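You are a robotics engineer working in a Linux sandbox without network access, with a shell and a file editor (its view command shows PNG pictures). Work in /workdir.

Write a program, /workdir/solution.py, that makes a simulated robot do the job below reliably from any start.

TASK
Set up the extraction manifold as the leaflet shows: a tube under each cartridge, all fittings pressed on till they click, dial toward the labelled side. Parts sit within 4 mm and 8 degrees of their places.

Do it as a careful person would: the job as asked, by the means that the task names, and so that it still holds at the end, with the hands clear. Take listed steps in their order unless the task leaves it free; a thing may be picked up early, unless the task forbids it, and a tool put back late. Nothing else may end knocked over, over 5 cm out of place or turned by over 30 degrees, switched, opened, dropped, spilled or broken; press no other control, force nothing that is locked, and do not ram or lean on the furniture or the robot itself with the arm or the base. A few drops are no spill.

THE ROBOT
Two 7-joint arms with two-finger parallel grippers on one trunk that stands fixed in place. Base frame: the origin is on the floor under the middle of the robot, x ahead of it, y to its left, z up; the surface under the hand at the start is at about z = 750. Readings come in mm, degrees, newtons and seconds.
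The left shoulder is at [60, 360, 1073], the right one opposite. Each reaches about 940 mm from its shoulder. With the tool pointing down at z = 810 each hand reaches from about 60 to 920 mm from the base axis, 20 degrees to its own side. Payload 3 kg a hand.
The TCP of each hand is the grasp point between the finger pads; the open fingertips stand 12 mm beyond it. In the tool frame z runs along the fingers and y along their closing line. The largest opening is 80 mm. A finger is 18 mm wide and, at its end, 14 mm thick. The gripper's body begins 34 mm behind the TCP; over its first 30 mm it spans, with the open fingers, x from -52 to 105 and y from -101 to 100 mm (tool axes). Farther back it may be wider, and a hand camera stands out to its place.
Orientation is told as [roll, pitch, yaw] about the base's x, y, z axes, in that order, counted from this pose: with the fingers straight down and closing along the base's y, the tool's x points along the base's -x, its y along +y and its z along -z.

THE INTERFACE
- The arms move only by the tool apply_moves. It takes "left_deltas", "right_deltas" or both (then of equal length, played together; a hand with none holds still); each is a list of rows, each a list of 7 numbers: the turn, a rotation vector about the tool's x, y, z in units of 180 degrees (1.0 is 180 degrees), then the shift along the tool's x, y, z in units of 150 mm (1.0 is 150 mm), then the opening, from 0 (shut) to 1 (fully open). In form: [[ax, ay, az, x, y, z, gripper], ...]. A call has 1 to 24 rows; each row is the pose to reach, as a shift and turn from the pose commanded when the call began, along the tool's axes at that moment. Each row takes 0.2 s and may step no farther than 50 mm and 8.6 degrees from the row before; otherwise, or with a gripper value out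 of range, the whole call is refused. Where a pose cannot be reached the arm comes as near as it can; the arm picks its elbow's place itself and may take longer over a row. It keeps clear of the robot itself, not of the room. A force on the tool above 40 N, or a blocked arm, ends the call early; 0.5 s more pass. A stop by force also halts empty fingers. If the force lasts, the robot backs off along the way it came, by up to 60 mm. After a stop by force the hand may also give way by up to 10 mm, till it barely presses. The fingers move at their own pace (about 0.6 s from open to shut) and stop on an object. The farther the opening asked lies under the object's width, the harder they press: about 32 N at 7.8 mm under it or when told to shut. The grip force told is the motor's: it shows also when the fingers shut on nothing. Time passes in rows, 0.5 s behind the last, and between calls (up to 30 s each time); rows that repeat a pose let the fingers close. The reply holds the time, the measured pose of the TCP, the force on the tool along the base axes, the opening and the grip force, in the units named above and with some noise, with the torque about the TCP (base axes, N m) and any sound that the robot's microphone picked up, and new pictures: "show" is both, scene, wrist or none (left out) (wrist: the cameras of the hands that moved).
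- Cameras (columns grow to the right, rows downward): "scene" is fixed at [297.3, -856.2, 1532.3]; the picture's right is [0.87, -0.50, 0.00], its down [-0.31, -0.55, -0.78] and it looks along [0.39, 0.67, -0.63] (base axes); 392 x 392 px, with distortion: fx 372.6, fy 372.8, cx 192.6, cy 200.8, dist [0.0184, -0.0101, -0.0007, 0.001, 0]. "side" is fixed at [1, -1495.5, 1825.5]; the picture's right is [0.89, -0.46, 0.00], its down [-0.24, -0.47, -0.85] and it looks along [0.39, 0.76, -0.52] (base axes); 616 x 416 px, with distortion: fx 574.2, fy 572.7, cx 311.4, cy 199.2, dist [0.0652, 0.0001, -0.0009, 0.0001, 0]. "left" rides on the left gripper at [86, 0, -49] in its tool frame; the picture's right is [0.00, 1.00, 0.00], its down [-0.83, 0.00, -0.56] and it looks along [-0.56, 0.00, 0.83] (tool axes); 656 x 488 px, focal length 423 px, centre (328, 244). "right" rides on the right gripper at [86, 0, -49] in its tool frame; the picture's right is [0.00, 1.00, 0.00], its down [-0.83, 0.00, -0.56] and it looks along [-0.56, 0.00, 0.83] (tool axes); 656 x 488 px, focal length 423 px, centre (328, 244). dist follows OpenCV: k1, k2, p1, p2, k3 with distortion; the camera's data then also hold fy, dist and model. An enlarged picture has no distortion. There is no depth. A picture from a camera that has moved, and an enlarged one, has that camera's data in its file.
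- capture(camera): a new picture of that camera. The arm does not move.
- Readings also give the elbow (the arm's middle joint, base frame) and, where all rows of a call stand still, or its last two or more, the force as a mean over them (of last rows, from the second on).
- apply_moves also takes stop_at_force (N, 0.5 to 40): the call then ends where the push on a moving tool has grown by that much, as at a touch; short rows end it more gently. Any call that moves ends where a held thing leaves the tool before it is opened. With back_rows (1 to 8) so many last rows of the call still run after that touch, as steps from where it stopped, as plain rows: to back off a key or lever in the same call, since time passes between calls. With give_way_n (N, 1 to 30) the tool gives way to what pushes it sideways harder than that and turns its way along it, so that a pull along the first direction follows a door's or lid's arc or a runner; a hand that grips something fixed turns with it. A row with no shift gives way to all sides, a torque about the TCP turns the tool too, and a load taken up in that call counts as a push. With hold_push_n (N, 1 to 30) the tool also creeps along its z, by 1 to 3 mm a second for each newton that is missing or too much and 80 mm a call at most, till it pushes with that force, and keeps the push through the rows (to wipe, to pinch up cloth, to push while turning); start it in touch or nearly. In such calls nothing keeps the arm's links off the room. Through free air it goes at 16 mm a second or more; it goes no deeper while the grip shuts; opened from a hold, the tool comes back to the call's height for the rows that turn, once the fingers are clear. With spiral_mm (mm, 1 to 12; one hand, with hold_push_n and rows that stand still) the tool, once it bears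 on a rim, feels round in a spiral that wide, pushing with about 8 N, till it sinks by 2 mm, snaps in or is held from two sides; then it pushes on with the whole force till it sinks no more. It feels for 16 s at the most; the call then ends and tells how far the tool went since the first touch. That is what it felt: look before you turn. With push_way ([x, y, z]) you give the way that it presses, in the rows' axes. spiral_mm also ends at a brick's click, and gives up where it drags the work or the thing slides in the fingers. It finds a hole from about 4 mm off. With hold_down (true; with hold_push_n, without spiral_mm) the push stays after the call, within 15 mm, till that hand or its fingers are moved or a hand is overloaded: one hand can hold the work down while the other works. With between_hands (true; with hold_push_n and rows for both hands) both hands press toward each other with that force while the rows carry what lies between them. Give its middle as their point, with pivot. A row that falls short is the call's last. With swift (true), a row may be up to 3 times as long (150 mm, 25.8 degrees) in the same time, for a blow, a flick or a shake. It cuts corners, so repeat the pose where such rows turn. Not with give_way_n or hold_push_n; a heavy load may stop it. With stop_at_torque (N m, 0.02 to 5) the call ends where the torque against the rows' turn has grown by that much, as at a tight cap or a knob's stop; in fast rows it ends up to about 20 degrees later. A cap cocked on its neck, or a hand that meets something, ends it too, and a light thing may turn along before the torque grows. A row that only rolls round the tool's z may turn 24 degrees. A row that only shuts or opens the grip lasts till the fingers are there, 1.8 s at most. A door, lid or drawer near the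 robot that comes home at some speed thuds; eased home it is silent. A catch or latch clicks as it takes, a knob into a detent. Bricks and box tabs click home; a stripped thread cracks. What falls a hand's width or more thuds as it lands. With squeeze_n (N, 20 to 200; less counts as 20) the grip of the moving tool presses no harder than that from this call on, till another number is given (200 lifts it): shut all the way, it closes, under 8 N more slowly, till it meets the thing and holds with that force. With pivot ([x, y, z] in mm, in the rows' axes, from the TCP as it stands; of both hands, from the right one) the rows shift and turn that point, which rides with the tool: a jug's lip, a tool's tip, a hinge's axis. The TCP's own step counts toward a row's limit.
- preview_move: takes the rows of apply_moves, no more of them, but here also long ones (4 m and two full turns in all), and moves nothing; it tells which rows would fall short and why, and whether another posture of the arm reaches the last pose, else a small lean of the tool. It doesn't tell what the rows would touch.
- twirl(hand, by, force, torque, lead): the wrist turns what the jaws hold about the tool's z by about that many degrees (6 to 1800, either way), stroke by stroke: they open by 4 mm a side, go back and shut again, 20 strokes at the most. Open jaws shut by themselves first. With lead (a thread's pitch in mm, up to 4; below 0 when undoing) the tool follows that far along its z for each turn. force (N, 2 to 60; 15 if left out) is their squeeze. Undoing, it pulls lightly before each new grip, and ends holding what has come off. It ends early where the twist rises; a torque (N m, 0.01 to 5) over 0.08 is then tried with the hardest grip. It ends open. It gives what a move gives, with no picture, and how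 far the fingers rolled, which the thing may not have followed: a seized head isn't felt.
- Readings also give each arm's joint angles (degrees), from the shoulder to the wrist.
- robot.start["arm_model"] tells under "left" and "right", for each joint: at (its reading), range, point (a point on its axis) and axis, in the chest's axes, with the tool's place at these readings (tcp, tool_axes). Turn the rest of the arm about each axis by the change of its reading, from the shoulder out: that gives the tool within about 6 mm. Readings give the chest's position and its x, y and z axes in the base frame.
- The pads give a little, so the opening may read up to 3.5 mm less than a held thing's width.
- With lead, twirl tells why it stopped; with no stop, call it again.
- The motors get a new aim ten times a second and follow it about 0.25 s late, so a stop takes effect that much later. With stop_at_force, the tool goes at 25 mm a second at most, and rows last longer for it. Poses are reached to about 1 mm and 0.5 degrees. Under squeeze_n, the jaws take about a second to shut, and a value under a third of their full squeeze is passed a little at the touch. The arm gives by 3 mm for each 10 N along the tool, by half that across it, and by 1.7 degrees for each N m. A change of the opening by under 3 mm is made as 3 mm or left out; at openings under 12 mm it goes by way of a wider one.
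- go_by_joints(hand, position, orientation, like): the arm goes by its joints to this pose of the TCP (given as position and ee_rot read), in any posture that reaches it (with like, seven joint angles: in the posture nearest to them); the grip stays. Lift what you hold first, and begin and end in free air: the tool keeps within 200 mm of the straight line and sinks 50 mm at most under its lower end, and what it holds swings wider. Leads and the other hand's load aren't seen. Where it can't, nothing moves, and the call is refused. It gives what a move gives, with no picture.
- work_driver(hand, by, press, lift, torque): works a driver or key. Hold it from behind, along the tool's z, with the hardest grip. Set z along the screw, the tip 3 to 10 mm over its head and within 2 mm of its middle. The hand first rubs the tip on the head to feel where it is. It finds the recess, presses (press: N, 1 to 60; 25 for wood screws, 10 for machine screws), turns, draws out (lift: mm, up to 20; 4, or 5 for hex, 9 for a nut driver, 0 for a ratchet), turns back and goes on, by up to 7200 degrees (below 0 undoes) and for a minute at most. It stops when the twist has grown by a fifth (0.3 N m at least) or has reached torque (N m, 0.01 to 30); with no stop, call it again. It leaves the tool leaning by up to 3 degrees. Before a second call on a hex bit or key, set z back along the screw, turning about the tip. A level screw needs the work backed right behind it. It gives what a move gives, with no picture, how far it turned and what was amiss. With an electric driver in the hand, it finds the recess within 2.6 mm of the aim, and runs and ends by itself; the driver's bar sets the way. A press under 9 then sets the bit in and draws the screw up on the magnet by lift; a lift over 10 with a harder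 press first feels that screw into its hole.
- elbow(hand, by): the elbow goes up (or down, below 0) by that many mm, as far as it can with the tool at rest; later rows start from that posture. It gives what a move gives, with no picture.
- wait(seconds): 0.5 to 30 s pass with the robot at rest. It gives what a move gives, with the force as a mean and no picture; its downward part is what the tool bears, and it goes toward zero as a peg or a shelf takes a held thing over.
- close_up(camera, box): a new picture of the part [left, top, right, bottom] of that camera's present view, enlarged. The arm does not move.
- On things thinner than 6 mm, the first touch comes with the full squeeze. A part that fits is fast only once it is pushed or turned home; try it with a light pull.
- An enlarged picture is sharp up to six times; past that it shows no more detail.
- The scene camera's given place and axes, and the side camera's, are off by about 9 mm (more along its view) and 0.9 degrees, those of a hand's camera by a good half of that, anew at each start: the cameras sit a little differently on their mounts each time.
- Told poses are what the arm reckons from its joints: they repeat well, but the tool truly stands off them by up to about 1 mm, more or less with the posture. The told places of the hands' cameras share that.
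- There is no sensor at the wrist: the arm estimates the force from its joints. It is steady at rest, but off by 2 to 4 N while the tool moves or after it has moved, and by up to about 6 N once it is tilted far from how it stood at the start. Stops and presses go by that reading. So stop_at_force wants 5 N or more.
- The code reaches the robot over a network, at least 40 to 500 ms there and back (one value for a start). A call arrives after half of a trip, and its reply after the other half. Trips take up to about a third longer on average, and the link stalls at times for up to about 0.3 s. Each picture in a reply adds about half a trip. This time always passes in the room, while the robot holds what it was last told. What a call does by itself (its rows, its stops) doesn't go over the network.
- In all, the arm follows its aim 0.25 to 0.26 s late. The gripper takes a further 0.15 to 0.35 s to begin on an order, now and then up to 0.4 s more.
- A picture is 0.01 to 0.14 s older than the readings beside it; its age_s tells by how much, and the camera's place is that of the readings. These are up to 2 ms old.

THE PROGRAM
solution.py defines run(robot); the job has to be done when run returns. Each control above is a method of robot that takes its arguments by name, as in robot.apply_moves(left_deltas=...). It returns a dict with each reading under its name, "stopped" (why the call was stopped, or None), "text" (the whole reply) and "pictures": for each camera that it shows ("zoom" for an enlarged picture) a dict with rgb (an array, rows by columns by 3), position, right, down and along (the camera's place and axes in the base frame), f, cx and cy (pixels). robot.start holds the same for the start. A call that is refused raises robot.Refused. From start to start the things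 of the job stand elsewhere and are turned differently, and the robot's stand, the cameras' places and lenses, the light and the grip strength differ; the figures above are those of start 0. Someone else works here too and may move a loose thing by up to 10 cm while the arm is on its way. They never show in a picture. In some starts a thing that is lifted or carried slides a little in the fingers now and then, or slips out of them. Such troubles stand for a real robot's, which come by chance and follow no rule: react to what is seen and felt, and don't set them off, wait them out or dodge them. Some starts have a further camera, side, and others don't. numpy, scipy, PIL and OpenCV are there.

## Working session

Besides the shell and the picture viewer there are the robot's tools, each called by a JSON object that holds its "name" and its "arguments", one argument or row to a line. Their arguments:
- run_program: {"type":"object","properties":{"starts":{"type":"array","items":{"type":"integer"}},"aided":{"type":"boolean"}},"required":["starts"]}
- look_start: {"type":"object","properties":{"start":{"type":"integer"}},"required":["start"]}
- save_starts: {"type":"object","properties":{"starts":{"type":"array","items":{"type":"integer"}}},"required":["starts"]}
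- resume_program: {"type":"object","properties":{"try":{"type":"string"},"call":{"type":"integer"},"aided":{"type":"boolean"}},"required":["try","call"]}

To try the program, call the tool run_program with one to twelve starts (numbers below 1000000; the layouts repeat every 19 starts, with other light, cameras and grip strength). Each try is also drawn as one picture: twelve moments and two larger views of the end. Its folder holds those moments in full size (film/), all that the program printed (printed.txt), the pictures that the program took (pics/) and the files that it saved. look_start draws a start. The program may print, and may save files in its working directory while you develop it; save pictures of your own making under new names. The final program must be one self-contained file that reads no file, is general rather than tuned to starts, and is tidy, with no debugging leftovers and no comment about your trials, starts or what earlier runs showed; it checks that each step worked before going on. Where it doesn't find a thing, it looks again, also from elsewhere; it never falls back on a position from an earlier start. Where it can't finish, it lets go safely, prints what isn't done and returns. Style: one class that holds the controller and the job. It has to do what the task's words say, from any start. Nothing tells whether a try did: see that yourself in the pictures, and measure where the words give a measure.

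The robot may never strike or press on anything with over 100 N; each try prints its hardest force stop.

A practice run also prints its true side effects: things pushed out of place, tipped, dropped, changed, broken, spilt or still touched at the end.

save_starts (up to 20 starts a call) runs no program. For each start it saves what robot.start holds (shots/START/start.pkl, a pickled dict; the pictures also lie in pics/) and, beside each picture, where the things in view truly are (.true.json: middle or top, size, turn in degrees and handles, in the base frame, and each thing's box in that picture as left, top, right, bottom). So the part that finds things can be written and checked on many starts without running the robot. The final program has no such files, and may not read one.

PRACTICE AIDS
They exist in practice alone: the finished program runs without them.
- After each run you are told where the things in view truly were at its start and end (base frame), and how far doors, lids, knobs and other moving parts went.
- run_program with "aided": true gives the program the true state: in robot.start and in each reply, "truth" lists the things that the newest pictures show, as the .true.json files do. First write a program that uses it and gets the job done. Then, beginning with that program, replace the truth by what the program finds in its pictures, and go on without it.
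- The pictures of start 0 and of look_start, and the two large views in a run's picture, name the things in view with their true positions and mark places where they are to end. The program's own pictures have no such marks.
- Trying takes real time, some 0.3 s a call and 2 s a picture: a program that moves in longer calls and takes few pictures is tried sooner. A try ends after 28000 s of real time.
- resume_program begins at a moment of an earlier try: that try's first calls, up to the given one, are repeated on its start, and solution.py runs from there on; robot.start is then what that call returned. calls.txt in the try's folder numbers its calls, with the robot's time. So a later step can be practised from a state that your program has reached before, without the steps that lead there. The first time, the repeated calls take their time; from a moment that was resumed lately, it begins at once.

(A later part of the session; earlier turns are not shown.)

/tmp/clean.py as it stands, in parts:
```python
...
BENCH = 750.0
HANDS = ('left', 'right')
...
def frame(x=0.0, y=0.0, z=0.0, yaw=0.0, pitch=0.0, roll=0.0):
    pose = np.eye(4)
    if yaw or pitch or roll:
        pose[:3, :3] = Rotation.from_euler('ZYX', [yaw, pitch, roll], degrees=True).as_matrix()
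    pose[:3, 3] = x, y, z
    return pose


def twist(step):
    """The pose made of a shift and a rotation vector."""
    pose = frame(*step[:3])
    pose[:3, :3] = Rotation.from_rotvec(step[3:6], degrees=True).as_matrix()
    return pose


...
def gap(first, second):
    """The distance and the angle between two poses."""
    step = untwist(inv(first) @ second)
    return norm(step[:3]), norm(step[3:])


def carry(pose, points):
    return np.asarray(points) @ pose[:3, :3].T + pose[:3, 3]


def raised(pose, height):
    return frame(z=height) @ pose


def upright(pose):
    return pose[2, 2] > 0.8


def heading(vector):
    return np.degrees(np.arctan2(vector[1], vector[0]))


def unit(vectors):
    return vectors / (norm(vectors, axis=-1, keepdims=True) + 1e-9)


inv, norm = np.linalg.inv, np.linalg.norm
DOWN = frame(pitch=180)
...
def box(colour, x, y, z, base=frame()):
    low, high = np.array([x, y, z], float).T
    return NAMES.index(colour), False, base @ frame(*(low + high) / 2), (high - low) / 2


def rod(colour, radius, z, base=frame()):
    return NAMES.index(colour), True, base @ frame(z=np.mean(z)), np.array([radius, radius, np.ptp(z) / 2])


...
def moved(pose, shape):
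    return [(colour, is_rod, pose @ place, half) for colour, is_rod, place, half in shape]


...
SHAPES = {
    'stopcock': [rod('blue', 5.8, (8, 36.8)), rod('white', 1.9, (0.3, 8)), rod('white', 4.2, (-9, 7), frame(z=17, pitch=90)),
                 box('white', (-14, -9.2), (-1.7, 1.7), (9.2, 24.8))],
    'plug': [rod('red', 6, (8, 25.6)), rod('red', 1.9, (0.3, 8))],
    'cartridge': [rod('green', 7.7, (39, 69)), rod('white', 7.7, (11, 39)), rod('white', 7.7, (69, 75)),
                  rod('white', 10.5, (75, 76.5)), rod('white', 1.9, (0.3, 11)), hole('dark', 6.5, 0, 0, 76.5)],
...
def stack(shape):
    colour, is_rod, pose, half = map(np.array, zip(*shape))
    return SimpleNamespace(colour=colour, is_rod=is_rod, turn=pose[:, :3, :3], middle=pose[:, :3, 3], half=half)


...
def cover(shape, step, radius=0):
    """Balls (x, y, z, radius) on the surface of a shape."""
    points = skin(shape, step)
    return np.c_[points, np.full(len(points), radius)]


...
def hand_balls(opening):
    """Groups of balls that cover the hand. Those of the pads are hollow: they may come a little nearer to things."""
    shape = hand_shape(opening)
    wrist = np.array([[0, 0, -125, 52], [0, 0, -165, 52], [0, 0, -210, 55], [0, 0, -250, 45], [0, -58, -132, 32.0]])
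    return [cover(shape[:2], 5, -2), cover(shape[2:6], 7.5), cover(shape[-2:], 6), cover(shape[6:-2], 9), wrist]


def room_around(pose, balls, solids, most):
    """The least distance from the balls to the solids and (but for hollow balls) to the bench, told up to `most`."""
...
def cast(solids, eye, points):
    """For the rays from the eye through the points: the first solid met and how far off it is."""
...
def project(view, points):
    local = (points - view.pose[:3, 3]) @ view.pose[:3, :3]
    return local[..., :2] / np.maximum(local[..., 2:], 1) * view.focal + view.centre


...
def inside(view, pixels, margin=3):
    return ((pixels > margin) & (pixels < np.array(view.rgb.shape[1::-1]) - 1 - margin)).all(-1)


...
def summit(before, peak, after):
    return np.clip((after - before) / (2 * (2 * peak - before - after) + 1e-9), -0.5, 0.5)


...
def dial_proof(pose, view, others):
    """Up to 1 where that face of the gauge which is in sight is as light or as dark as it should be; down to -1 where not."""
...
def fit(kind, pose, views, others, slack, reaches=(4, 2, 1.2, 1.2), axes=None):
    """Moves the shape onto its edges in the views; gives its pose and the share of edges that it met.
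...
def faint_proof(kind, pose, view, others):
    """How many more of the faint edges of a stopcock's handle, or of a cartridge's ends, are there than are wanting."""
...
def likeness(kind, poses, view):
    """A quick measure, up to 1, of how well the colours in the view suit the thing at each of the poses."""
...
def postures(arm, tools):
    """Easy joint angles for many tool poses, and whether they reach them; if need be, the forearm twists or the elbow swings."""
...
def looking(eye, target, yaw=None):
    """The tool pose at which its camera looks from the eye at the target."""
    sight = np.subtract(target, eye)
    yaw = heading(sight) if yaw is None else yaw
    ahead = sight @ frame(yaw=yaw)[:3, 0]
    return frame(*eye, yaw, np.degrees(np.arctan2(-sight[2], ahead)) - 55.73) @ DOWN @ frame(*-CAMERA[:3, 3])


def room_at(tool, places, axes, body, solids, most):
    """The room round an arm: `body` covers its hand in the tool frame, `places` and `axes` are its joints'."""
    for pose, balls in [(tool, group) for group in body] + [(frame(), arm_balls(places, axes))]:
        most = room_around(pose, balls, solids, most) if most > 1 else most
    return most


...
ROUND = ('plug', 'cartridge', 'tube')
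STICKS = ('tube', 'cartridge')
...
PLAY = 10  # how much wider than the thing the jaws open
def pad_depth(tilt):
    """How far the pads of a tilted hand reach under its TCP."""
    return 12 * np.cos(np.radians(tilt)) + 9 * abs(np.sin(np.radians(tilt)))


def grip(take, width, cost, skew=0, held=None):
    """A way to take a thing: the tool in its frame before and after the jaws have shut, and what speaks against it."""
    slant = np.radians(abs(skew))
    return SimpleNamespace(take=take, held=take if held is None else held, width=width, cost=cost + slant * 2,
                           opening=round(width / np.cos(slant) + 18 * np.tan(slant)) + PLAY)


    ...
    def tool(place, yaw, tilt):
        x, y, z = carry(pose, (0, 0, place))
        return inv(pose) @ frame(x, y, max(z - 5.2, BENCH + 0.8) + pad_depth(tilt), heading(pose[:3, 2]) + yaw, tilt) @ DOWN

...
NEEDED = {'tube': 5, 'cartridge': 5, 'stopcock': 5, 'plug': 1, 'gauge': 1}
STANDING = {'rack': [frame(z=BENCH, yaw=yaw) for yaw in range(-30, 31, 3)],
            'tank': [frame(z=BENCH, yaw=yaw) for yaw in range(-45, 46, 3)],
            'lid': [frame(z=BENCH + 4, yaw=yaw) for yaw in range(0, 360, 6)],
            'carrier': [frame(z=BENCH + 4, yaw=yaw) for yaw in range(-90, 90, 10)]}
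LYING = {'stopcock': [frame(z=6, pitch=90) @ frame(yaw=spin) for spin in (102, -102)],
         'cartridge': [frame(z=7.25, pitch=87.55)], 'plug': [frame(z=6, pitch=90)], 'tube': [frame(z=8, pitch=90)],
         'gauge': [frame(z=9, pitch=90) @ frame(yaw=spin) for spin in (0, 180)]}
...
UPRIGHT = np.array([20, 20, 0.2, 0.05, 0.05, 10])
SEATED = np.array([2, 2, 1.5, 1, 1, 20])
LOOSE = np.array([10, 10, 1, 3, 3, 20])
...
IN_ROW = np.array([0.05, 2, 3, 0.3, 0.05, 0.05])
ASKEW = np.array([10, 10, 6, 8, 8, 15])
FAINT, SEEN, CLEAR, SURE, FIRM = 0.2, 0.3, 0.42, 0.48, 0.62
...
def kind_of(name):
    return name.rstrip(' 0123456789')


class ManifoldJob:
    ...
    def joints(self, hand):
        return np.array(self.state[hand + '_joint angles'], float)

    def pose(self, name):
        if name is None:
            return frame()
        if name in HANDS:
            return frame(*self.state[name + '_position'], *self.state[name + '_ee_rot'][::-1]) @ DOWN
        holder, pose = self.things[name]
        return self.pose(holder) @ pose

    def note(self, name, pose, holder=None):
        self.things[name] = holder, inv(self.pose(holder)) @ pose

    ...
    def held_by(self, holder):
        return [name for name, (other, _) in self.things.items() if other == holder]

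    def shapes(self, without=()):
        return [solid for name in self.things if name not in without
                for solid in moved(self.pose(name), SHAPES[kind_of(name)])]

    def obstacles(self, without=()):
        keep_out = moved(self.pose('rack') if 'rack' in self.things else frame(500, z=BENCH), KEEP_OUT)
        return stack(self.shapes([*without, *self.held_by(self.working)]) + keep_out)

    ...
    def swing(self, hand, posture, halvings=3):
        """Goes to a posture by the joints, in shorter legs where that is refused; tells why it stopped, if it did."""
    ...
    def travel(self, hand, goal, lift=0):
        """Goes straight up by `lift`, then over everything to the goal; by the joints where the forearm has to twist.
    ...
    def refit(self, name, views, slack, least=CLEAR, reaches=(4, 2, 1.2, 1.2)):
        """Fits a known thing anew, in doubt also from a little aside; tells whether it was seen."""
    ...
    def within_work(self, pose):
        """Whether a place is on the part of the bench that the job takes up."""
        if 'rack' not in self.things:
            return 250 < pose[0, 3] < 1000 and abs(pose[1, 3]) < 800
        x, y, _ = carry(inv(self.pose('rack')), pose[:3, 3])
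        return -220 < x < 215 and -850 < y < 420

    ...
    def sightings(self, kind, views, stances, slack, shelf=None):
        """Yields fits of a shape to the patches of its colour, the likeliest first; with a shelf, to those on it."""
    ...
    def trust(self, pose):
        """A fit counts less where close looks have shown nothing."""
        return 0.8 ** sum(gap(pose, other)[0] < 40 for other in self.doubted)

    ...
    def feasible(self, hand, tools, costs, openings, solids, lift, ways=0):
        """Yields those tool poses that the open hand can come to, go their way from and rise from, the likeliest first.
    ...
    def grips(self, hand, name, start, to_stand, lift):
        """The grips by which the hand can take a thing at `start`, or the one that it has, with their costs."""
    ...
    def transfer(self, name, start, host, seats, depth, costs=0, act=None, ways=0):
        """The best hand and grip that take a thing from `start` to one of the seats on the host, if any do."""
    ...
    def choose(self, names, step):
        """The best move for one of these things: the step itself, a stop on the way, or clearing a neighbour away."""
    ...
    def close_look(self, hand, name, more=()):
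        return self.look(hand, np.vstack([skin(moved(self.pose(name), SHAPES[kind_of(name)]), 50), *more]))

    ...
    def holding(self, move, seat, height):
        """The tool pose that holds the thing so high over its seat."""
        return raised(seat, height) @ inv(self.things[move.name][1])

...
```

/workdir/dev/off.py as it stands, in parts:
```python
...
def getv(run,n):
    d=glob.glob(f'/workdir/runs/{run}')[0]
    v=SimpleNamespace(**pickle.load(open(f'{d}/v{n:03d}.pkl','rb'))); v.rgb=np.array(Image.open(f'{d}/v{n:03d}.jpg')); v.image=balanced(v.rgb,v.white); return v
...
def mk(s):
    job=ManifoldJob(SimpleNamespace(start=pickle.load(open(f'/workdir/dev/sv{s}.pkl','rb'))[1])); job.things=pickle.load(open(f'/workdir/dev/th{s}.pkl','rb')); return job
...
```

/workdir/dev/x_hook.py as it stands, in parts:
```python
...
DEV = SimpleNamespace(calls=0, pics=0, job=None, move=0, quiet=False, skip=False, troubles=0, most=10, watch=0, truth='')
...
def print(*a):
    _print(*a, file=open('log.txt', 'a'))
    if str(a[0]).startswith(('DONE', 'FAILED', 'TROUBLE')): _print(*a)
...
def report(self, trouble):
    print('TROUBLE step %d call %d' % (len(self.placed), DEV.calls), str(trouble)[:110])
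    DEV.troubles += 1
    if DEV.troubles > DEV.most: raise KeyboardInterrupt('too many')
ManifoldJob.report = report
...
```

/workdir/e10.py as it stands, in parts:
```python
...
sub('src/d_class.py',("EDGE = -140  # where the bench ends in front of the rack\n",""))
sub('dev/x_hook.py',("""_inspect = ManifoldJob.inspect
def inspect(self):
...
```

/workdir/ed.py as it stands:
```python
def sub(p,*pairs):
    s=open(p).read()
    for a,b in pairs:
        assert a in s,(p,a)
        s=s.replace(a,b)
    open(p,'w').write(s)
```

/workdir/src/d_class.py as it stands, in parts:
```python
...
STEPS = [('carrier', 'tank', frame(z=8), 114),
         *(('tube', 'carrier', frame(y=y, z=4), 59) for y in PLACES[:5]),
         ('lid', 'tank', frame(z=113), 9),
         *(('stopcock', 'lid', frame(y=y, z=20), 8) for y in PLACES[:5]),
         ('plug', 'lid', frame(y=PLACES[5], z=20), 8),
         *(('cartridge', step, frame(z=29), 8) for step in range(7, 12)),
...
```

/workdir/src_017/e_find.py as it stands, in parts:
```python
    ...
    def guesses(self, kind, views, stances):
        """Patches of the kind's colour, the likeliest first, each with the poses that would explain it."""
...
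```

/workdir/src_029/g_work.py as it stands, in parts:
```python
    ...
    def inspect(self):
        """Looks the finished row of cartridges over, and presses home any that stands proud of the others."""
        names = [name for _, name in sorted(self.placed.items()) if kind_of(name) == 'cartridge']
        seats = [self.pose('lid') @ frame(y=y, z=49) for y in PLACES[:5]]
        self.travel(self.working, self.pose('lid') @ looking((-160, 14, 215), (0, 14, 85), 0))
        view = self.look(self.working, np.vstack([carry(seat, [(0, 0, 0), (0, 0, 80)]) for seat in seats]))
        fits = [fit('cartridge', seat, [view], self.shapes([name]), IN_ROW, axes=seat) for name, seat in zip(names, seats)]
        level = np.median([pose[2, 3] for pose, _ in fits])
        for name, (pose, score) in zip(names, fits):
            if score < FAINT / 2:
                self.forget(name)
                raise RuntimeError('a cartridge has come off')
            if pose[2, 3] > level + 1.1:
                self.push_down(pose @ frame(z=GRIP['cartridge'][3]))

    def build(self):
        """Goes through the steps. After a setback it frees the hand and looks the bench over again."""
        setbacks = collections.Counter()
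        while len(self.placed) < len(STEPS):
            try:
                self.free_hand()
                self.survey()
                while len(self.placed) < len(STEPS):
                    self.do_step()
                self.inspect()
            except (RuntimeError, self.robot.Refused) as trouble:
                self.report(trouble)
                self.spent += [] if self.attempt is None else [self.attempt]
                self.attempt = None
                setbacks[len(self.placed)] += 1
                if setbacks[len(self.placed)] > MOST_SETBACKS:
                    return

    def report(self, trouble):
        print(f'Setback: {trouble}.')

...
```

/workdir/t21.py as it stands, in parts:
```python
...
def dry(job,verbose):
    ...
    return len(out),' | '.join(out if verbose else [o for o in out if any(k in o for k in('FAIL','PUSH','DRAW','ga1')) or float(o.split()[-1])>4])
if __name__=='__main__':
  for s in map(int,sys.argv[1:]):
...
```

```bash
cd /workdir; export OMP_NUM_THREADS=1; sed -n 655,684p runs/029_start183/log.txt | cut -c1-200; grep -n 'MOVE.*plug' runs/029_start183/log.txt | cut -c1-150; grep -c 'passed its limit' runs/02[4-9]*/log.txt | grep -v ':0'; awk 'length>128{print FILENAME": "FNR": "length}' src/*.py
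```

```text
   #539 t896 r apply n5  p[454.5  81.3 793.9] F[ 1.6 -0.7 -1.3] o10.7 g40  
  fit v540 plug 0.82 d[-0.4 -0.2  0.3] r[-0.3  0.2  0.2]
  fit v540 rack 0.42 d[2.  0.2 0.2] r[ 0.  0. -0.]
   #541 t898 r apply n3  p[454.2  81.6 785.5] F[ 1.6 -0.8 -1.4] o10.7 g40  
   #542 t898 r apply n1  p[454.6  81.6 782.4] F[ 1.2 -1.3  3.8] o10.7 g40  
   #543 t900 r apply n1  p[454.5  81.6 782.3] F[ 0.9 -0.6 -1.8] o33.8 g0  
   #544 t901 r apply n4  p[454.4  81.1 825.1] F[ 2.1 -0.1 -1.1] o33.8 g0  
  fit v545 plug 0.79 d[0.2 0.2 1.8] r[ 0. -0.  0.]
MOVE call 545 t901 step 12: plug 1 right 30/-0>72/-0 to lid [  0. -81.  20.] cost 0.4 
   #546 t904 r apply n7 {'swift': True} p[ 454.5   82.3 1064.8] F[ 1.6 -1.  -1. ] o21.8 g0  
      joints [ 45.9   9.1   2.2 107.8  -0.6  62.9  18. ] asked [ 46.9   9.1   1.  107.8  -0.2  63.1  17.7]
   #547 t908 r go_by n0  p[ 462.4   84.9 1064.9] F[ 1.4 -0.1 -0.7] o21.8 g0  
   #548 t910 r apply n6 {'swift': True} p[460.8  83.9 839.6] F[ 1.5  0.5 -0.7] o21.8 g0  
  fit v549 plug 0.82 d[0.5 0.1 0.6] r[ 0.2 -0.2 -0.1]
   #550 t911 r apply n3  p[463.3  83.5 803.3] F[ 1.8  0.2 -0.4] o21.8 g0  
   #551 t913 r apply n5 {'stop_at_force': 10} p[462.7  84.1 779.3] F[ 1.5  0.5 -0.7] o21.8 g0  
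   #552 t914 r apply n1  p[463.6  85.9 783.8] F[ 0.7 -1.2  2.5] o10.9 g40 stopped in row 1 (right hand): the force on the tool passed its limit at 40 N (the readings are from after the stop) {'stops s
   #553 t919 r apply n23 {'swift': True} p[ 569.1 -198.7  931.1] F[ 1.5 -0.4 -0.8] o10.9 g40  {'stops so far': '1, the hardest at 40 N'}
  fit v554 plug 0.69 d[-0.1 -0.  -3.6] r[0.2 0.  0. ]
  fit v554 lid 0.81 d[0.6 0.4 0.2] r[ 0. -0.  0.]
   #555 t920 r apply n1  p[ 569.6 -197.1  923.1] F[ 1.4 -0.5 -0.6] o10.9 g40  {'stops so far': '1, the hardest at 40 N'}
  fit v556 plug 0.74 d[ 0.2  0.2 -0.6] r[ 0.5 -0.2  0. ]
MOVE call 556 t920 step 12: plug 1 right 72/0>72/1 to lid [  0. -81.  20.] cost 0.0 
   #557 t923 r apply n7 {'swift': True} p[ 569.7 -197.9  937.2] F[ 0.5  0.5 -0.8] o10.9 g40  {'stops so far': '1, the hardest at 40 N'}
  fit v558 plug 0.76 d[-0.1  0.2  0. ] r[ 0.3 -0.   0. ]
  fit v558 lid 0.84 d[0.5 0.2 0.2] r[0. 0. 0.]
   #559 t924 r apply n2  p[ 569.9 -197.9  924.2] F[ 1.6  0.4 -0.2] o10.9 g40  {'stops so far': '1, the hardest at 40 N'}
  fit v560 plug 0.73 d[ 0.3 -0.  -0.3] r[ 0.1 -0.2 -0.1]
  fit v560 lid 0.79 d[0.7 0.2 0.3] r[0.  0.  0.1]
   #561 t928 r apply n24 {'stop_at_force': 24} p[ 570.9 -197.2  911.9] F[0.4 0.2 0.3] o11.0 g40 stopped in row 19 (right hand): FORCE; the commanded pose now lies on the row's line, as far along as th
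619:MOVE call 510 t841 step 12: plug 1 left 135/20>-75/20 to rack [-75.6 -16.2   6. ] cost 2.7 
635:MOVE call 524 t870 step 12: plug 1 right 105/51>15/-39 to rack [0. 0. 5.] cost 1.7 
663:MOVE call 545 t901 step 12: plug 1 right 30/-0>72/-0 to lid [  0. -81.  20.] cost 0.4 
677:MOVE call 556 t920 step 12: plug 1 right 72/0>72/1 to lid [  0. -81.  20.] cost 0.0 
runs/029_start183/log.txt:1
src/a_shapes.py: 119: 132
src/b_vision.py: 178: 131
src/c_arm.py: 48: 129
src/c_arm.py: 144: 144
src/c_arm.py: 164: 136
src/c_arm.py: 167: 141
src/d_class.py: 84: 129
src/d_class.py: 170: 131
src/d_class.py: 189: 129
src/d_class.py: 239: 131
src/e_find.py: 64: 130
src/f_plan.py: 130: 134
src/f_plan.py: 153: 129
src/g_work.py: 43: 129
src/g_work.py: 139: 129
src/g_work.py: 201: 140
src/g_work.py: 232: 130
src/g_work.py: 234: 137
src/g_work.py: 323: 137
```

```bash
cd /workdir; export OMP_NUM_THREADS=1; awk 'length>120{print FILENAME":"FNR":"$0}' src/*.py | sed 's/^src\///; s/_[a-z]*\.py//'
```

```text
a:114:    'stopcock': [rod('blue', 5.8, (8, 36.8)), rod('white', 1.9, (0.3, 8)), rod('white', 4.2, (-9, 7), frame(z=17, pitch=90)),
a:119:    'tube': [rod('amber', 7.75, (5, 81)), rod('white', 7.9, (81, 89.2)), rod('amber', 7.75, (89.2, 99.3)), rod('amber', 5, (0, 5))],
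a:121:              rod('dark', 20.9, (-8.8, 8.8), frame(z=45, pitch=90)), rod('white', 18.9, (-9, -8), frame(z=45, pitch=90))],
a:122:    'carrier': [box('blue', (-10.5, 10.5), (-6.7, 6.7), (64, 101.2)), box('white', (-17, 17), (-94.7, 94.7), (58.5, 63.2)),
a:123:                box('white', (-39.5, 39.5), (-96.7, 96.7), (10, 11.2)), box('glass', (-39.5, 39.5), (-97, 97), (0, 10))],
a:128:             rod('brass', 6.7, (104.9, 111), frame(z=30, roll=-90)), rod('brass', 3.7, (111, 126.6), frame(z=30, roll=-90)),
a:191:    for k in np.flatnonzero(((solids.middle + extent > points.min(0)) & (solids.middle - extent < points.max(0))).all(1)):
b:71:    """Points on the straight edges of the open pads (tool frame), and the pixels and pixel normals that they show at."""
b:97:        beside = np.repeat(((project(on_hand, points * [1, 1 + any_span * error[6] / 100, 1]) - pixels) * normals).sum(1), 40)
b:178:    return shifts[row, best] + step * summit(before, peak, after), np.clip(peak, 0, 1) * (peak >= np.maximum(before, after)), pixel
b:192:    """Up to 1 where that face of the gauge which is in sight is as light or as dark as it should be; down to -1 where not."""
b:196:    shown = inside(view, project(view, points)) & (cast(stack(view.hand + others), eye, points)[1] > norm(points - eye, axis=1))
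b:226:        weight = worth * np.minimum(clear / 0.4, 1) ** 2 / (0.12 + 0.5 * pixel) ** 2 * min(1, 5 * len(found) / worth.sum())
b:233:    met = np.minimum(clear / 0.3, 1) * np.exp(-((shifts - lever @ change) / np.maximum(reach / 2.5 + 0.3, 1.3 * pixel)) ** 2)
b:250:        proofs = [faint_proof(kind, each[0], view, others) for view in views] if kind in ('stopcock', 'cartridge') else 0
c:48:    """Easy joint angles for many tool poses, and whether they reach them; if need be, the forearm twists or the elbow swings."""
c:144:        return ([grip(frame(back, z=middle, roll=roll) @ frame(yaw=spin, pitch=tilt) @ DOWN, width, abs(tilt) / 25 + abs(roll) / 30 + back / 20)
c:149:    return [grip(frame(z=tips + higher + pad_depth(tilt), yaw=spin, pitch=tilt) @ DOWN, width, abs(tilt) / 25 + higher / 12)
c:159:        return inv(pose) @ frame(x, y, max(z - 5.2, BENCH + 0.8) + pad_depth(tilt), heading(pose[:3, 2]) + yaw, tilt) @ DOWN
c:164:        sides = [grip(tool(along, yaw, tilt), width, abs(tilt) / 80) for yaw in range(0, 360, 10) for tilt in (0, -12, 12, -24, 24, 36)]
c:167:        sides = [grip(tool(middle + shift, yaw + skew, tilt), width, abs(tilt) / 80 + abs(shift) / 20, skew, tool(middle + shift, yaw, tilt))
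c:179:    """Straight pushes with a stick on a lying thing: where they begin, their way, and where they may take its middle."""
d:84:        return SimpleNamespace(chest=chest, tool=tool, point=point, axis=unit(np.array(model['axis'])), at=np.array(model['at']),
d:170:            return self.swing(hand, halfway, halvings - 1) or self.swing(hand, posture, halvings - 1) if halvings else str(refusal)
d:178:        """The tool pose taken up to each height, drawn toward the shoulder as far as the reach asks, and its postures."""
d:189:        """Tool poses up from the start, across, and down to the goal, as low as is clear; the postures at the corners across."""
d:239:            up, across, down, corners = self.way(hand, raised(now, lift), goal, posture, by_joints * high, 24 if by_joints else 18)
d:272:            picture = self.robot.close_up(camera=hand, box=np.r_[middle - half, middle + half].tolist())['pictures']['zoom']
e:51:                if self.within_work(mark) and (not shelf or (np.abs(inv(shelf[2]) @ mark[:, 3])[:2] < shelf[3][:2] + 12).all()):
e:54:                    guesses.append((alike.max(), view, pixel, poses[np.argsort(-alike)[:18 if kind == 'carrier' else 4]]))
e:64:            poses = np.array([self.pose('rack') @ seat @ frame(yaw=spin) for spin in range(0, 360, 360 if kind in ROUND else 45)])
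e:73:        searches = [(None, [frame()], LOOSE, 3 + 3 * NEEDED[kind]), *((shelf, [frame()], ASKEW, 4) for shelf in shelves),
e:106:        """Finds the tank anew, where it was or where a label shows; the topmost big thing in it tells which is right."""
e:110:        places += [each[0] for each in itertools.islice(self.sightings('tank', views, np.array(STANDING['tank']), UPRIGHT), 3)]
e:122:        leans = [frame(z=depth - 1, pitch=pitch, roll=roll) for pitch, roll in itertools.product((0, -15, 15), repeat=2)]
e:127:            elif score * self.trust(pose) >= CLEAR and max(likeness(kind, pose[None], view)[0] for view in views) > 0.25:
e:137:            if name not in ('rack', 'tank') and not self.refit(name, views, SEATED if upright(self.pose(name)) else LOOSE):
f:9:        arm, openings, ways = self.arms[hand], np.broadcast_to(openings, len(tools)), np.broadcast_to(ways, (len(tools), 3))
f:21:                    room = room_at(frame(*shift) @ tools[k], places[k] + shift, axes[k], hand_balls(openings[k]), solids, room)
f:37:            if norm(swing) < 1 or all(room_around(start @ twist(swing * share), body, solids, 2) > 1.5 for share in (0.5, 1)):
f:48:        play = PLAY + 8 * ((kind_of(name), host) == ('cartridge', 'rack') and depth > 0)  # it leans, and its flange might catch
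f:97:        """The move that turns a thing in its hole, all or part of the way, so that it can be taken as the step needs it."""
f:104:        holds = [{(hand, way.held.tobytes()) for hand in HANDS for way, _ in self.grips(hand, name, rack @ seat, True, 10)}
f:119:        flat = min((frame(yaw=heading(start[:3, 2])) @ stance for stance in LYING[kind]), key=lambda pose: gap(pose, start)[1])
f:130:                for k, _, cost in self.feasible(hand, rack @ seats @ way.take, np.abs(seats[:, 1, 3]) / 500, way.opening, solids, 10):
f:153:        for stick in sorted(sticks, key=lambda other: (STICKS.index(kind_of(other)), -self.pose(other)[1, 3])) if pushes else ():
f:155:            move = self.transfer(stick, self.pose(stick), 'rack', seats, 0, costs, functools.partial(self.sweep, name), ways)
f:160:        """Where the tank is to stand: as it does, or just so much nearer that it is off the leaflet and within reach."""
f:184:                            and room_around(self.pose(name), cover(SHAPES[kind_of(name)], 10, -1), walls, 65) < 65], step)
f:190:        """Before the lid is in the way: the move that turns the gauge, if it couldn't be taken beside the whole manifold."""
f:194:                later[f'{kind} {number}' if kind in NEEDED else kind] = host if host in STANDING else f'stopcock {host}', seat
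f:199:        """The next move toward a step. What the hand holds comes first, and one stick is kept while it may be needed."""
g:43:            if better > max(score + 0.1, SURE) and better * other_edges > 0.85 * score * edges:  # not by hiding what doesn't fit
g:83:        """Brings the thing just over the mouth, looking from two heights; gives its seat, or None if the thing has slid."""
g:96:            views.append(self.close_look(hand, name, [carry(mouth, list(itertools.product((-15, 15), (-35, 35), [0])))]))
g:121:        """Lowers the thing into its seat; wherever it bears on a rim, it feels round for the way in. Tells if it is home."""
g:139:                self.play({hand: [self.pose(hand)] * 4}, hold_push_n=8, spiral_mm=4, push_way=(-self.pose(hand)[2, :3]).tolist())
g:153:            self.play({move.hand: [self.holding(move, seat, height) for height in np.linspace(move.depth + 2, -18, 24)]},
g:201:        tools = np.array([frame(*there, yaw) @ looking((-90, side, 270), (0, side, 0)) for yaw in range(-90, 91, 30) for side in (75, -75)])
g:202:        self.travel(hand, tools[next(self.feasible(hand, tools, np.zeros(len(tools)), 30, self.obstacles(), 10), [0])[0]])
g:212:        self.note('tank', frame(*(self.pose(hand) - start)[:2, 3]) @ inv(self.pose(hand) @ inv(start)) @ self.pose('tank'))
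g:227:        """Sets a thing down by feel, however it sits in the jaws: a big one where it was taken, a small one in the open."""
g:232:            stance = frame(yaw=90) if wheel else frame(pitch=20)  # so that it rolls along the bench's edge, or falls away from it
g:234:            costs = [-room_around(spot, np.array([[0, 0, -20, -1e-6]]), solids, 70) / 10 - x / 40 for spot, (x, _) in zip(spots, places)]
g:284:        fits = [fit('cartridge', seat, [view], self.shapes([name]), IN_ROW, axes=seat) for name, seat in zip(names, seats)]
g:323:        print('Not in place: ' + ', '.join(f'{number} x {kind}' for kind, number in left.items()) if left else 'The manifold is set up.')
```

```bash
cd /workdir; export OMP_NUM_THREADS=1; cat src/*.py > /tmp/before.py; cat > q2.py <<'EOF'
import glob
R={
('a',114,115):'''    'stopcock': [rod('blue', 5.8, (8, 36.8)), rod('white', 1.9, (0.3, 8)),
                 rod('white', 4.2, (-9, 7), frame(z=17, pitch=90)),
                 box('white', (-14, -9.2), (-1.7, 1.7), (9.2, 24.8))],''',
('a',119,119):'''    'tube': [rod('amber', 7.75, (5, 81)), rod('white', 7.9, (81, 89.2)), rod('amber', 7.75, (89.2, 99.3)),
             rod('amber', 5, (0, 5))],''',
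('a',121,123):'''              rod('dark', 20.9, (-8.8, 8.8), frame(z=45, pitch=90)),
              rod('white', 18.9, (-9, -8), frame(z=45, pitch=90))],
    'carrier': [box('blue', (-10.5, 10.5), (-6.7, 6.7), (64, 101.2)),
                box('white', (-17, 17), (-94.7, 94.7), (58.5, 63.2)),
                box('white', (-39.5, 39.5), (-96.7, 96.7), (10, 11.2)),
                box('glass', (-39.5, 39.5), (-97, 97), (0, 10))],''',
('a',128,128):'''             rod('brass', 6.7, (104.9, 111), frame(z=30, roll=-90)),
             rod('brass', 3.7, (111, 126.6), frame(z=30, roll=-90)),''',
('a',191,191):'''    nearby = (solids.middle + extent > points.min(0)) & (solids.middle - extent < points.max(0))
    for k in np.flatnonzero(nearby.all(1)):''',
('b',71,71):'''    """Points on the straight edges of the open pads (tool frame), and their pixels and pixel normals."""''',
('b',97,97):'''        spread = points * [1, 1 + any_span * error[6] / 100, 1]
        beside = np.repeat(((project(on_hand, spread) - pixels) * normals).sum(1), 40)''',
('b',178,178):'''    clearness = np.clip(peak, 0, 1) * (peak >= np.maximum(before, after))
    return shifts[row, best] + step * summit(before, peak, after), clearness, pixel''',
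('b',192,192):'''    """Up to 1 where the gauge's face in sight is as light or as dark as it should be; down to -1 where not."""''',
('b',196,196):'''    unhidden = cast(stack(view.hand + others), eye, points)[1] > norm(points - eye, axis=1)
    shown = inside(view, project(view, points)) & unhidden''',
('b',226,226):'''        weight = worth * np.minimum(clear / 0.4, 1) ** 2 / (0.12 + 0.5 * pixel) ** 2
        weight *= min(1, 5 * len(found) / worth.sum())''',
('b',233,233):'''    leeway = np.maximum(reach / 2.5 + 0.3, 1.3 * pixel)
    met = np.minimum(clear / 0.3, 1) * np.exp(-((shifts - lever @ change) / leeway) ** 2)''',
('b',250,250):'''        faint = kind in ('stopcock', 'cartridge')
        proofs = [faint_proof(kind, each[0], view, others) for view in views] if faint else 0''',
('c',48,48):'''    """Easy joint angles for many tool poses, and whether they reach them; forearm and elbow turn only if need be."""''',
('c',144,144):'''        return ([grip(frame(back, z=middle, roll=roll) @ frame(yaw=spin, pitch=tilt) @ DOWN, width,
                      abs(tilt) / 25 + abs(roll) / 30 + back / 20)''',
('c',149,149):'''    return [grip(frame(z=tips + higher + pad_depth(tilt), yaw=spin, pitch=tilt) @ DOWN, width,
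                 abs(tilt) / 25 + higher / 12)''',
('c',159,159):'''        height = max(z - 5.2, BENCH + 0.8) + pad_depth(tilt)
        return inv(pose) @ frame(x, y, height, heading(pose[:3, 2]) + yaw, tilt) @ DOWN''',
('c',164,164):'''        sides = [grip(tool(along, yaw, tilt), width, abs(tilt) / 80)
                 for yaw in range(0, 360, 10) for tilt in (0, -12, 12, -24, 24, 36)]''',
('c',167,167):'''        sides = [grip(tool(middle + shift, yaw + skew, tilt), width, abs(tilt) / 80 + abs(shift) / 20,
                      skew, tool(middle + shift, yaw, tilt))''',
('c',179,179):'''    """Straight pushes with a stick on a lying thing: where they begin, their way, and where its middle may end."""''',
('d',84,85):'''        return SimpleNamespace(chest=chest, tool=tool, point=point, axis=unit(np.array(model['axis'])),
                               at=np.array(model['at']), low=low, high=high,
                               shoulder=shoulder, other_shoulder=other_shoulder)''',
('d',169,170):'''            if not halvings:
                return str(refusal)
            halfway = (self.joints(hand) + posture) / 2
            return self.swing(hand, halfway, halvings - 1) or self.swing(hand, posture, halvings - 1)''',
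('d',178,178):'''        """The tool pose at each height, drawn toward the shoulder as far as the reach asks, and its postures."""''',
('d',189,189):'''        """Tool poses up from the start, across as low as is clear, and down to the goal; also the postures across."""''',
('d',239,239):'''            lowest, margin = (high, 24) if by_joints else (0, 18)
            up, across, down, corners = self.way(hand, raised(now, lift), goal, posture, lowest, margin)''',
('d',272,272):'''            part = np.r_[middle - half, middle + half].tolist()
            picture = self.robot.close_up(camera=hand, box=part)['pictures']['zoom']''',
('e',51,51):'''                on_shelf = not shelf or (np.abs(inv(shelf[2]) @ mark[:, 3])[:2] < shelf[3][:2] + 12).all()
                if self.within_work(mark) and on_shelf:''',
('e',54,54):'''                    likeliest = np.argsort(-alike)[:18 if kind == 'carrier' else 4]
                    guesses.append((alike.max(), view, pixel, poses[likeliest]))''',
('e',64,64):'''            spins = range(0, 360, 360 if kind in ROUND else 45)
            poses = np.array([self.pose('rack') @ seat @ frame(yaw=spin) for spin in spins])''',
('e',73,74):'''        searches = [(None, [frame()], LOOSE, 3 + 3 * NEEDED[kind]),
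                    *((shelf, [frame()], ASKEW, 4) for shelf in shelves), (None, props, ASKEW, 6)]''',
('e',106,106):'''        """Finds the tank anew, where it was or where a label shows; the topmost big thing in it tells which."""''',
('e',110,110):'''        labels = self.sightings('tank', views, np.array(STANDING['tank']), UPRIGHT)
        places += [each[0] for each in itertools.islice(labels, 3)]''',
('e',122,122):'''        leans = [frame(z=depth - 1, pitch=pitch, roll=roll) for pitch in (0, -15, 15) for roll in (0, -15, 15)]''',
('e',127,127):'''            elif score * self.trust(pose) >= CLEAR and any(likeness(kind, pose[None], view) > 0.25 for view in views):''',
('e',137,137):'''            slack = SEATED if upright(self.pose(name)) else LOOSE
            if name not in ('rack', 'tank') and not self.refit(name, views, slack):''',
('f',9,9):'''        arm, count = self.arms[hand], len(tools)
        openings, ways = np.broadcast_to(openings, count), np.broadcast_to(ways, (count, 3))''',
('f',21,21):'''                    room = room_at(frame(*shift) @ tools[k], places[k] + shift, axes[k],
                                   hand_balls(openings[k]), solids, room)''',
('f',37,37):'''            passed = [start @ twist(swing * share) for share in (0.5, 1) if norm(swing) >= 1]
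            if all(room_around(pose, body, solids, 2) > 1.5 for pose in passed):''',
('f',48,48):'''        leaning = (kind_of(name), host) == ('cartridge', 'rack') and depth > 0  # its flange might catch on the pads
        play = PLAY + 8 * leaning''',
('f',97,97):'''        """The move that turns a thing in its hole, all or part of the way, so that it can be taken for the step."""''',
('f',104,105):'''        holds = [{(hand, way.held.tobytes()) for hand in HANDS
                  for way, _ in self.grips(hand, name, rack @ seat, True, 10)} for seat in seats]''',
('f',119,119):'''        flat = min((frame(yaw=heading(start[:3, 2])) @ stance for stance in LYING[kind]),
                   key=lambda pose: gap(pose, start)[1])''',
('f',130,130):'''                far = np.abs(seats[:, 1, 3]) / 500
                for k, _, cost in self.feasible(hand, rack @ seats @ way.take, far, way.opening, solids, 10):''',
('f',153,155):'''        sticks.sort(key=lambda other: (STICKS.index(kind_of(other)), -self.pose(other)[1, 3]))
        for stick in sticks if pushes else ():
            (costs, seats, ways), act = zip(*pushes), functools.partial(self.sweep, name)
            move = self.transfer(stick, self.pose(stick), 'rack', seats, 0, costs, act, ways)''',
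('f',160,160):'''        """Where the tank is to stand: as it does, or just so much nearer as to be off the leaflet and in reach."""''',
('f',183,184):'''        beside = [name for name in self.held_by(None) if not upright(self.pose(name))
                  and room_around(self.pose(name), cover(SHAPES[kind_of(name)], 10, -1), walls, 65) < 65]
        move = self.choose(beside, step)''',
('f',190,190):'''        """Before the lid is in the way: the move that turns the gauge, if it couldn't be taken as it is at the end."""''',
('f',194,194):'''                holder = host if host in STANDING else f'stopcock {host}'
                later[f'{kind} {number}' if kind in NEEDED else kind] = holder, seat''',
('f',199,199):'''        """The next move toward a step. What the hand holds comes first; one stick is kept while it may be needed."""''',
('g',43,43):'''            honest = better * other_edges > 0.85 * score * edges  # not better by hiding what doesn't fit
            if honest and better > max(score + 0.1, SURE):''',
('g',83,83):'''        """Brings the thing just over the mouth, looking from two heights; gives its seat, or None if it has slid."""''',
('g',96,96):'''            rim = carry(mouth, list(itertools.product((-15, 15), (-35, 35), [0])))
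            views.append(self.close_look(hand, name, [rim]))''',
('g',121,121):'''        """Lowers the thing into its seat, feeling round for the way in where it bears on a rim. Tells if it is home."""''',
('g',139,139):'''                self.play({hand: [self.pose(hand)] * 4}, hold_push_n=8, spiral_mm=4,
                          push_way=(-self.pose(hand)[2, :3]).tolist())''',
('g',153,154):'''            rows = [self.holding(move, seat, height) for height in np.linspace(move.depth + 2, -18, 24)]
            self.play({move.hand: rows}, stop_at_force=force)''',
('g',201,202):'''        tools = np.array([frame(*there, yaw) @ looking((-90, side, 270), (0, side, 0))
                          for yaw in range(-90, 91, 30) for side in (75, -75)])
        easiest, *_ = next(self.feasible(hand, tools, np.zeros(len(tools)), 30, self.obstacles(), 10), [0])
        self.travel(hand, tools[easiest])''',
('g',212,212):'''        shift, carried = frame(*(self.pose(hand) - start)[:2, 3]), self.pose(hand) @ inv(start)
        self.note('tank', shift @ inv(carried) @ self.pose('tank'))''',
('g',227,227):'''        """Sets a thing down by feel, however it is held: a big one where it was taken, a small one in the open."""''',
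('g',232,232):'''            stance = frame(yaw=90) if wheel else frame(pitch=20)  # to roll along the bench's edge, or fall away from it''',
('g',234,234):'''            costs = [-room_around(spot, np.array([[0, 0, -20, -1e-6]]), solids, 70) / 10 - x / 40
                     for spot, (x, _) in zip(spots, places)]''',
('g',284,284):'''        fits = [fit('cartridge', seat, [view], self.shapes([name]), IN_ROW, axes=seat)
                for name, seat in zip(names, seats)]''',
('g',323,323):'''        if left:
            print('Not in place: ' + ', '.join(f'{number} x {kind}' for kind, number in left.items()))
        else:
            print('The manifold is set up.')''',
}
for f in sorted(glob.glob('src/*.py')):
    L=open(f).read().split('\n')
    for (k,a,b),t in sorted(R.items(),key=lambda e:-e[0][1]):
        if k==f[4]: L[a-1:b]=t.split('\n')
    open(f,'w').write('\n'.join(L))
EOF
cp -r src src_029b; python q2.py; cat src/*.py > /tmp/after.py; python -m py_compile /tmp/after.py; diff /tmp/before.py /tmp/after.py | grep '^<' | awk 'length<=122' ; echo; awk 'length>120{print FILENAME":"FNR":"$0}' src/*.py
```

```text
<                                low=low, high=high, shoulder=shoulder, other_shoulder=other_shoulder)
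<                     (None, props, ASKEW, 6)]
<                  for seat in seats]
<             costs, seats, ways = zip(*pushes)
<         move = self.choose([name for name in self.held_by(None) if not upright(self.pose(name))
<                       stop_at_force=force)
```

```bash
cd /workdir; export OMP_NUM_THREADS=1; sed -n 162,174p src/d_class.py; cat > q3.py <<'E'
exec(open('/workdir/dev/off.py').read())
o=[]
for d in sorted(glob.glob('runs/02[4-9]_*')):
    if 'DONE' not in open(d+'/printed.txt').read(): continue
    n=max(int(f[-7:-4]) for f in glob.glob(d+'/v???.pkl')); v=getv(d[5:],n)
    F=[f for f in v.fits if f['kind']=='cartridge']
    if len(F)<5: continue
    lid=F[0]['before']@inv(frame(y=81,z=49))
    others=[s for f in F for s in moved(f['before'],SHAPES['cartridge'])]
    o.append((round(dial_proof(lid@STEPS[-1][2],v,others),2),d[5:8]+d[-4:]))
print(len(o),sorted(o)[:10],sorted(o)[-1])
E
python q3.py
```

```text
    def swing(self, hand, posture, halvings=3):
        """Goes to a posture by the joints, in shorter legs where that is refused; tells why it stopped, if it did."""
        goal = chain(self.arms[hand], posture[None])[2][0]
        yaw, pitch, roll = Rotation.from_matrix((goal @ DOWN)[:3, :3]).as_euler('ZYX', degrees=True)
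        try:
            return self.after(self.robot.go_by_joints(hand=hand, position=goal[:3, 3].tolist(),
                                                      orientation=[roll, pitch, yaw], like=posture.tolist()))
        except self.robot.Refused as refusal:
            if not halvings:
                return str(refusal)
            halfway = (self.joints(hand) + posture) / 2
            return self.swing(hand, halfway, halvings - 1) or self.swing(hand, posture, halvings - 1)

46 [(np.float64(-0.8), '028t176'), (np.float64(0.04), '027t151'), (np.float64(0.05), '029t181'), (np.float64(0.07), '028t175'), (np.float64(0.09), '029t182'), (np.float64(0.09), '029t187'), (np.float64(0.11), '027t155'), (np.float64(0.12), '025t146'), (np.float64(0.12), '026t156'), (np.float64(0.12), '028t172')] (np.float64(0.44), '028t167')
```

```bash
cd /workdir; export OMP_NUM_THREADS=1; python - <<'E'
from ed import sub
sub('src/g_work.py',
('''        """Looks the finished row of cartridges over, and presses home any that stands proud of the others."""''',
 '''        """Looks the dial and the row of cartridges over, and presses home any that stands proud of the others."""'''),
('''        fits = [fit('cartridge', seat''','''        number, gauge = max(self.placed.items())
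        if dial_proof(self.pose('lid') @ STEPS[number][2], view, self.shapes([gauge])) < -0.35:
            del self.placed[number]
            raise RuntimeError('the dial faces away from the label')
        fits = [fit('cartridge', seat'''),
('''            except (RuntimeError, self.robot.Refused) as trouble:
                self.report(trouble)
                self.spent''','''            except Exception as trouble:
                self.report(trouble)
                self.spent'''),
('''            except (RuntimeError, self.robot.Refused) as trouble:
                self.report(trouble)
        left''','''            except Exception as trouble:
                self.report(trouble)
        left'''))
sub('dev/x_hook.py',("""    DEV.troubles += 1
""","""    if type(trouble) is not RuntimeError: print('TROUBLE is', repr(trouble)[:100], traceback.format_exc().splitlines()[-6:-1])
    DEV.troubles += 1
"""))
E
./mk.sh; cat > q4.py <<'E'
import sys; A=sys.argv[1:]; sys.argv=['x']
exec(open('t21.py').read().split("if __name__")[0])
for s in map(int,A[0].split(',')):
  rng=np.random.default_rng(s)
  for rep in range(int(A[1])):
    job=mk(s); body=cover(SHAPES['tank'],10,-1)
    for _ in range(200):
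        a=rng.uniform(0,2*np.pi); d=rng.uniform(50,100); p=frame(d*np.cos(a),d*np.sin(a))@job.pose('tank')
        if room_around(p,body,stack(job.shapes(['tank'])),10)>=10: break
    job.note('tank',p); t0=time.time()
    try: n,o=dry(job,False)
    except Exception as e: n,o=0,'CRASH '+repr(e)
    print(s,'d %.0f,%.0f'%(d*np.cos(a),d*np.sin(a)),'t%.0f'%(time.time()-t0),n,' | '.join(x for x in o.split(' | ') if any(k in x for k in ('FAIL','DRAW','CRASH')))[:200],flush=True)
E
(python q4.py 0,1,2,3,4,5,6,7,8,9 2 > o1.txt 2>&1 &); (python q4.py 10,11,12,13,14,15,16,17,18 2 > o2.txt 2>&1 &); sleep 240; cat o1.txt o2.txt
```

```text
0 d -41,-48 t48 38 
0 d 49,13 t49 38 ta R 86/-0>86/-0 @82,-185 0.1 DRAW 77
1 d -97,-7 t56 38 FAIL no stopcock can be reached    3.6 -208.4    5.7 lean  89.9 to   76.4 
1 d 33,-62 t40 36 ta R 90/0>90/0 @99,-258 0.1 DRAW 42
2 d -5,65 t30 32 
10 d 58,-16 t37 39 ta R 99/0>99/0 @150,-218 0.1 DRAW 14
10 d 27,-51 t31 36 
11 d -41,-31 t31 35 
11 d 51,24 t40 34 ta R 89/-0>89/-0 @150,-170 0.1 DRAW 7
12 d 77,1 t29 35 ta R 88/0>88/0 @150,-199 0.1 DRAW 40
12 d 49,39 t39 37 ta L -92/-0>-92/-0 @150,-161 0.1 DRAW 12
```

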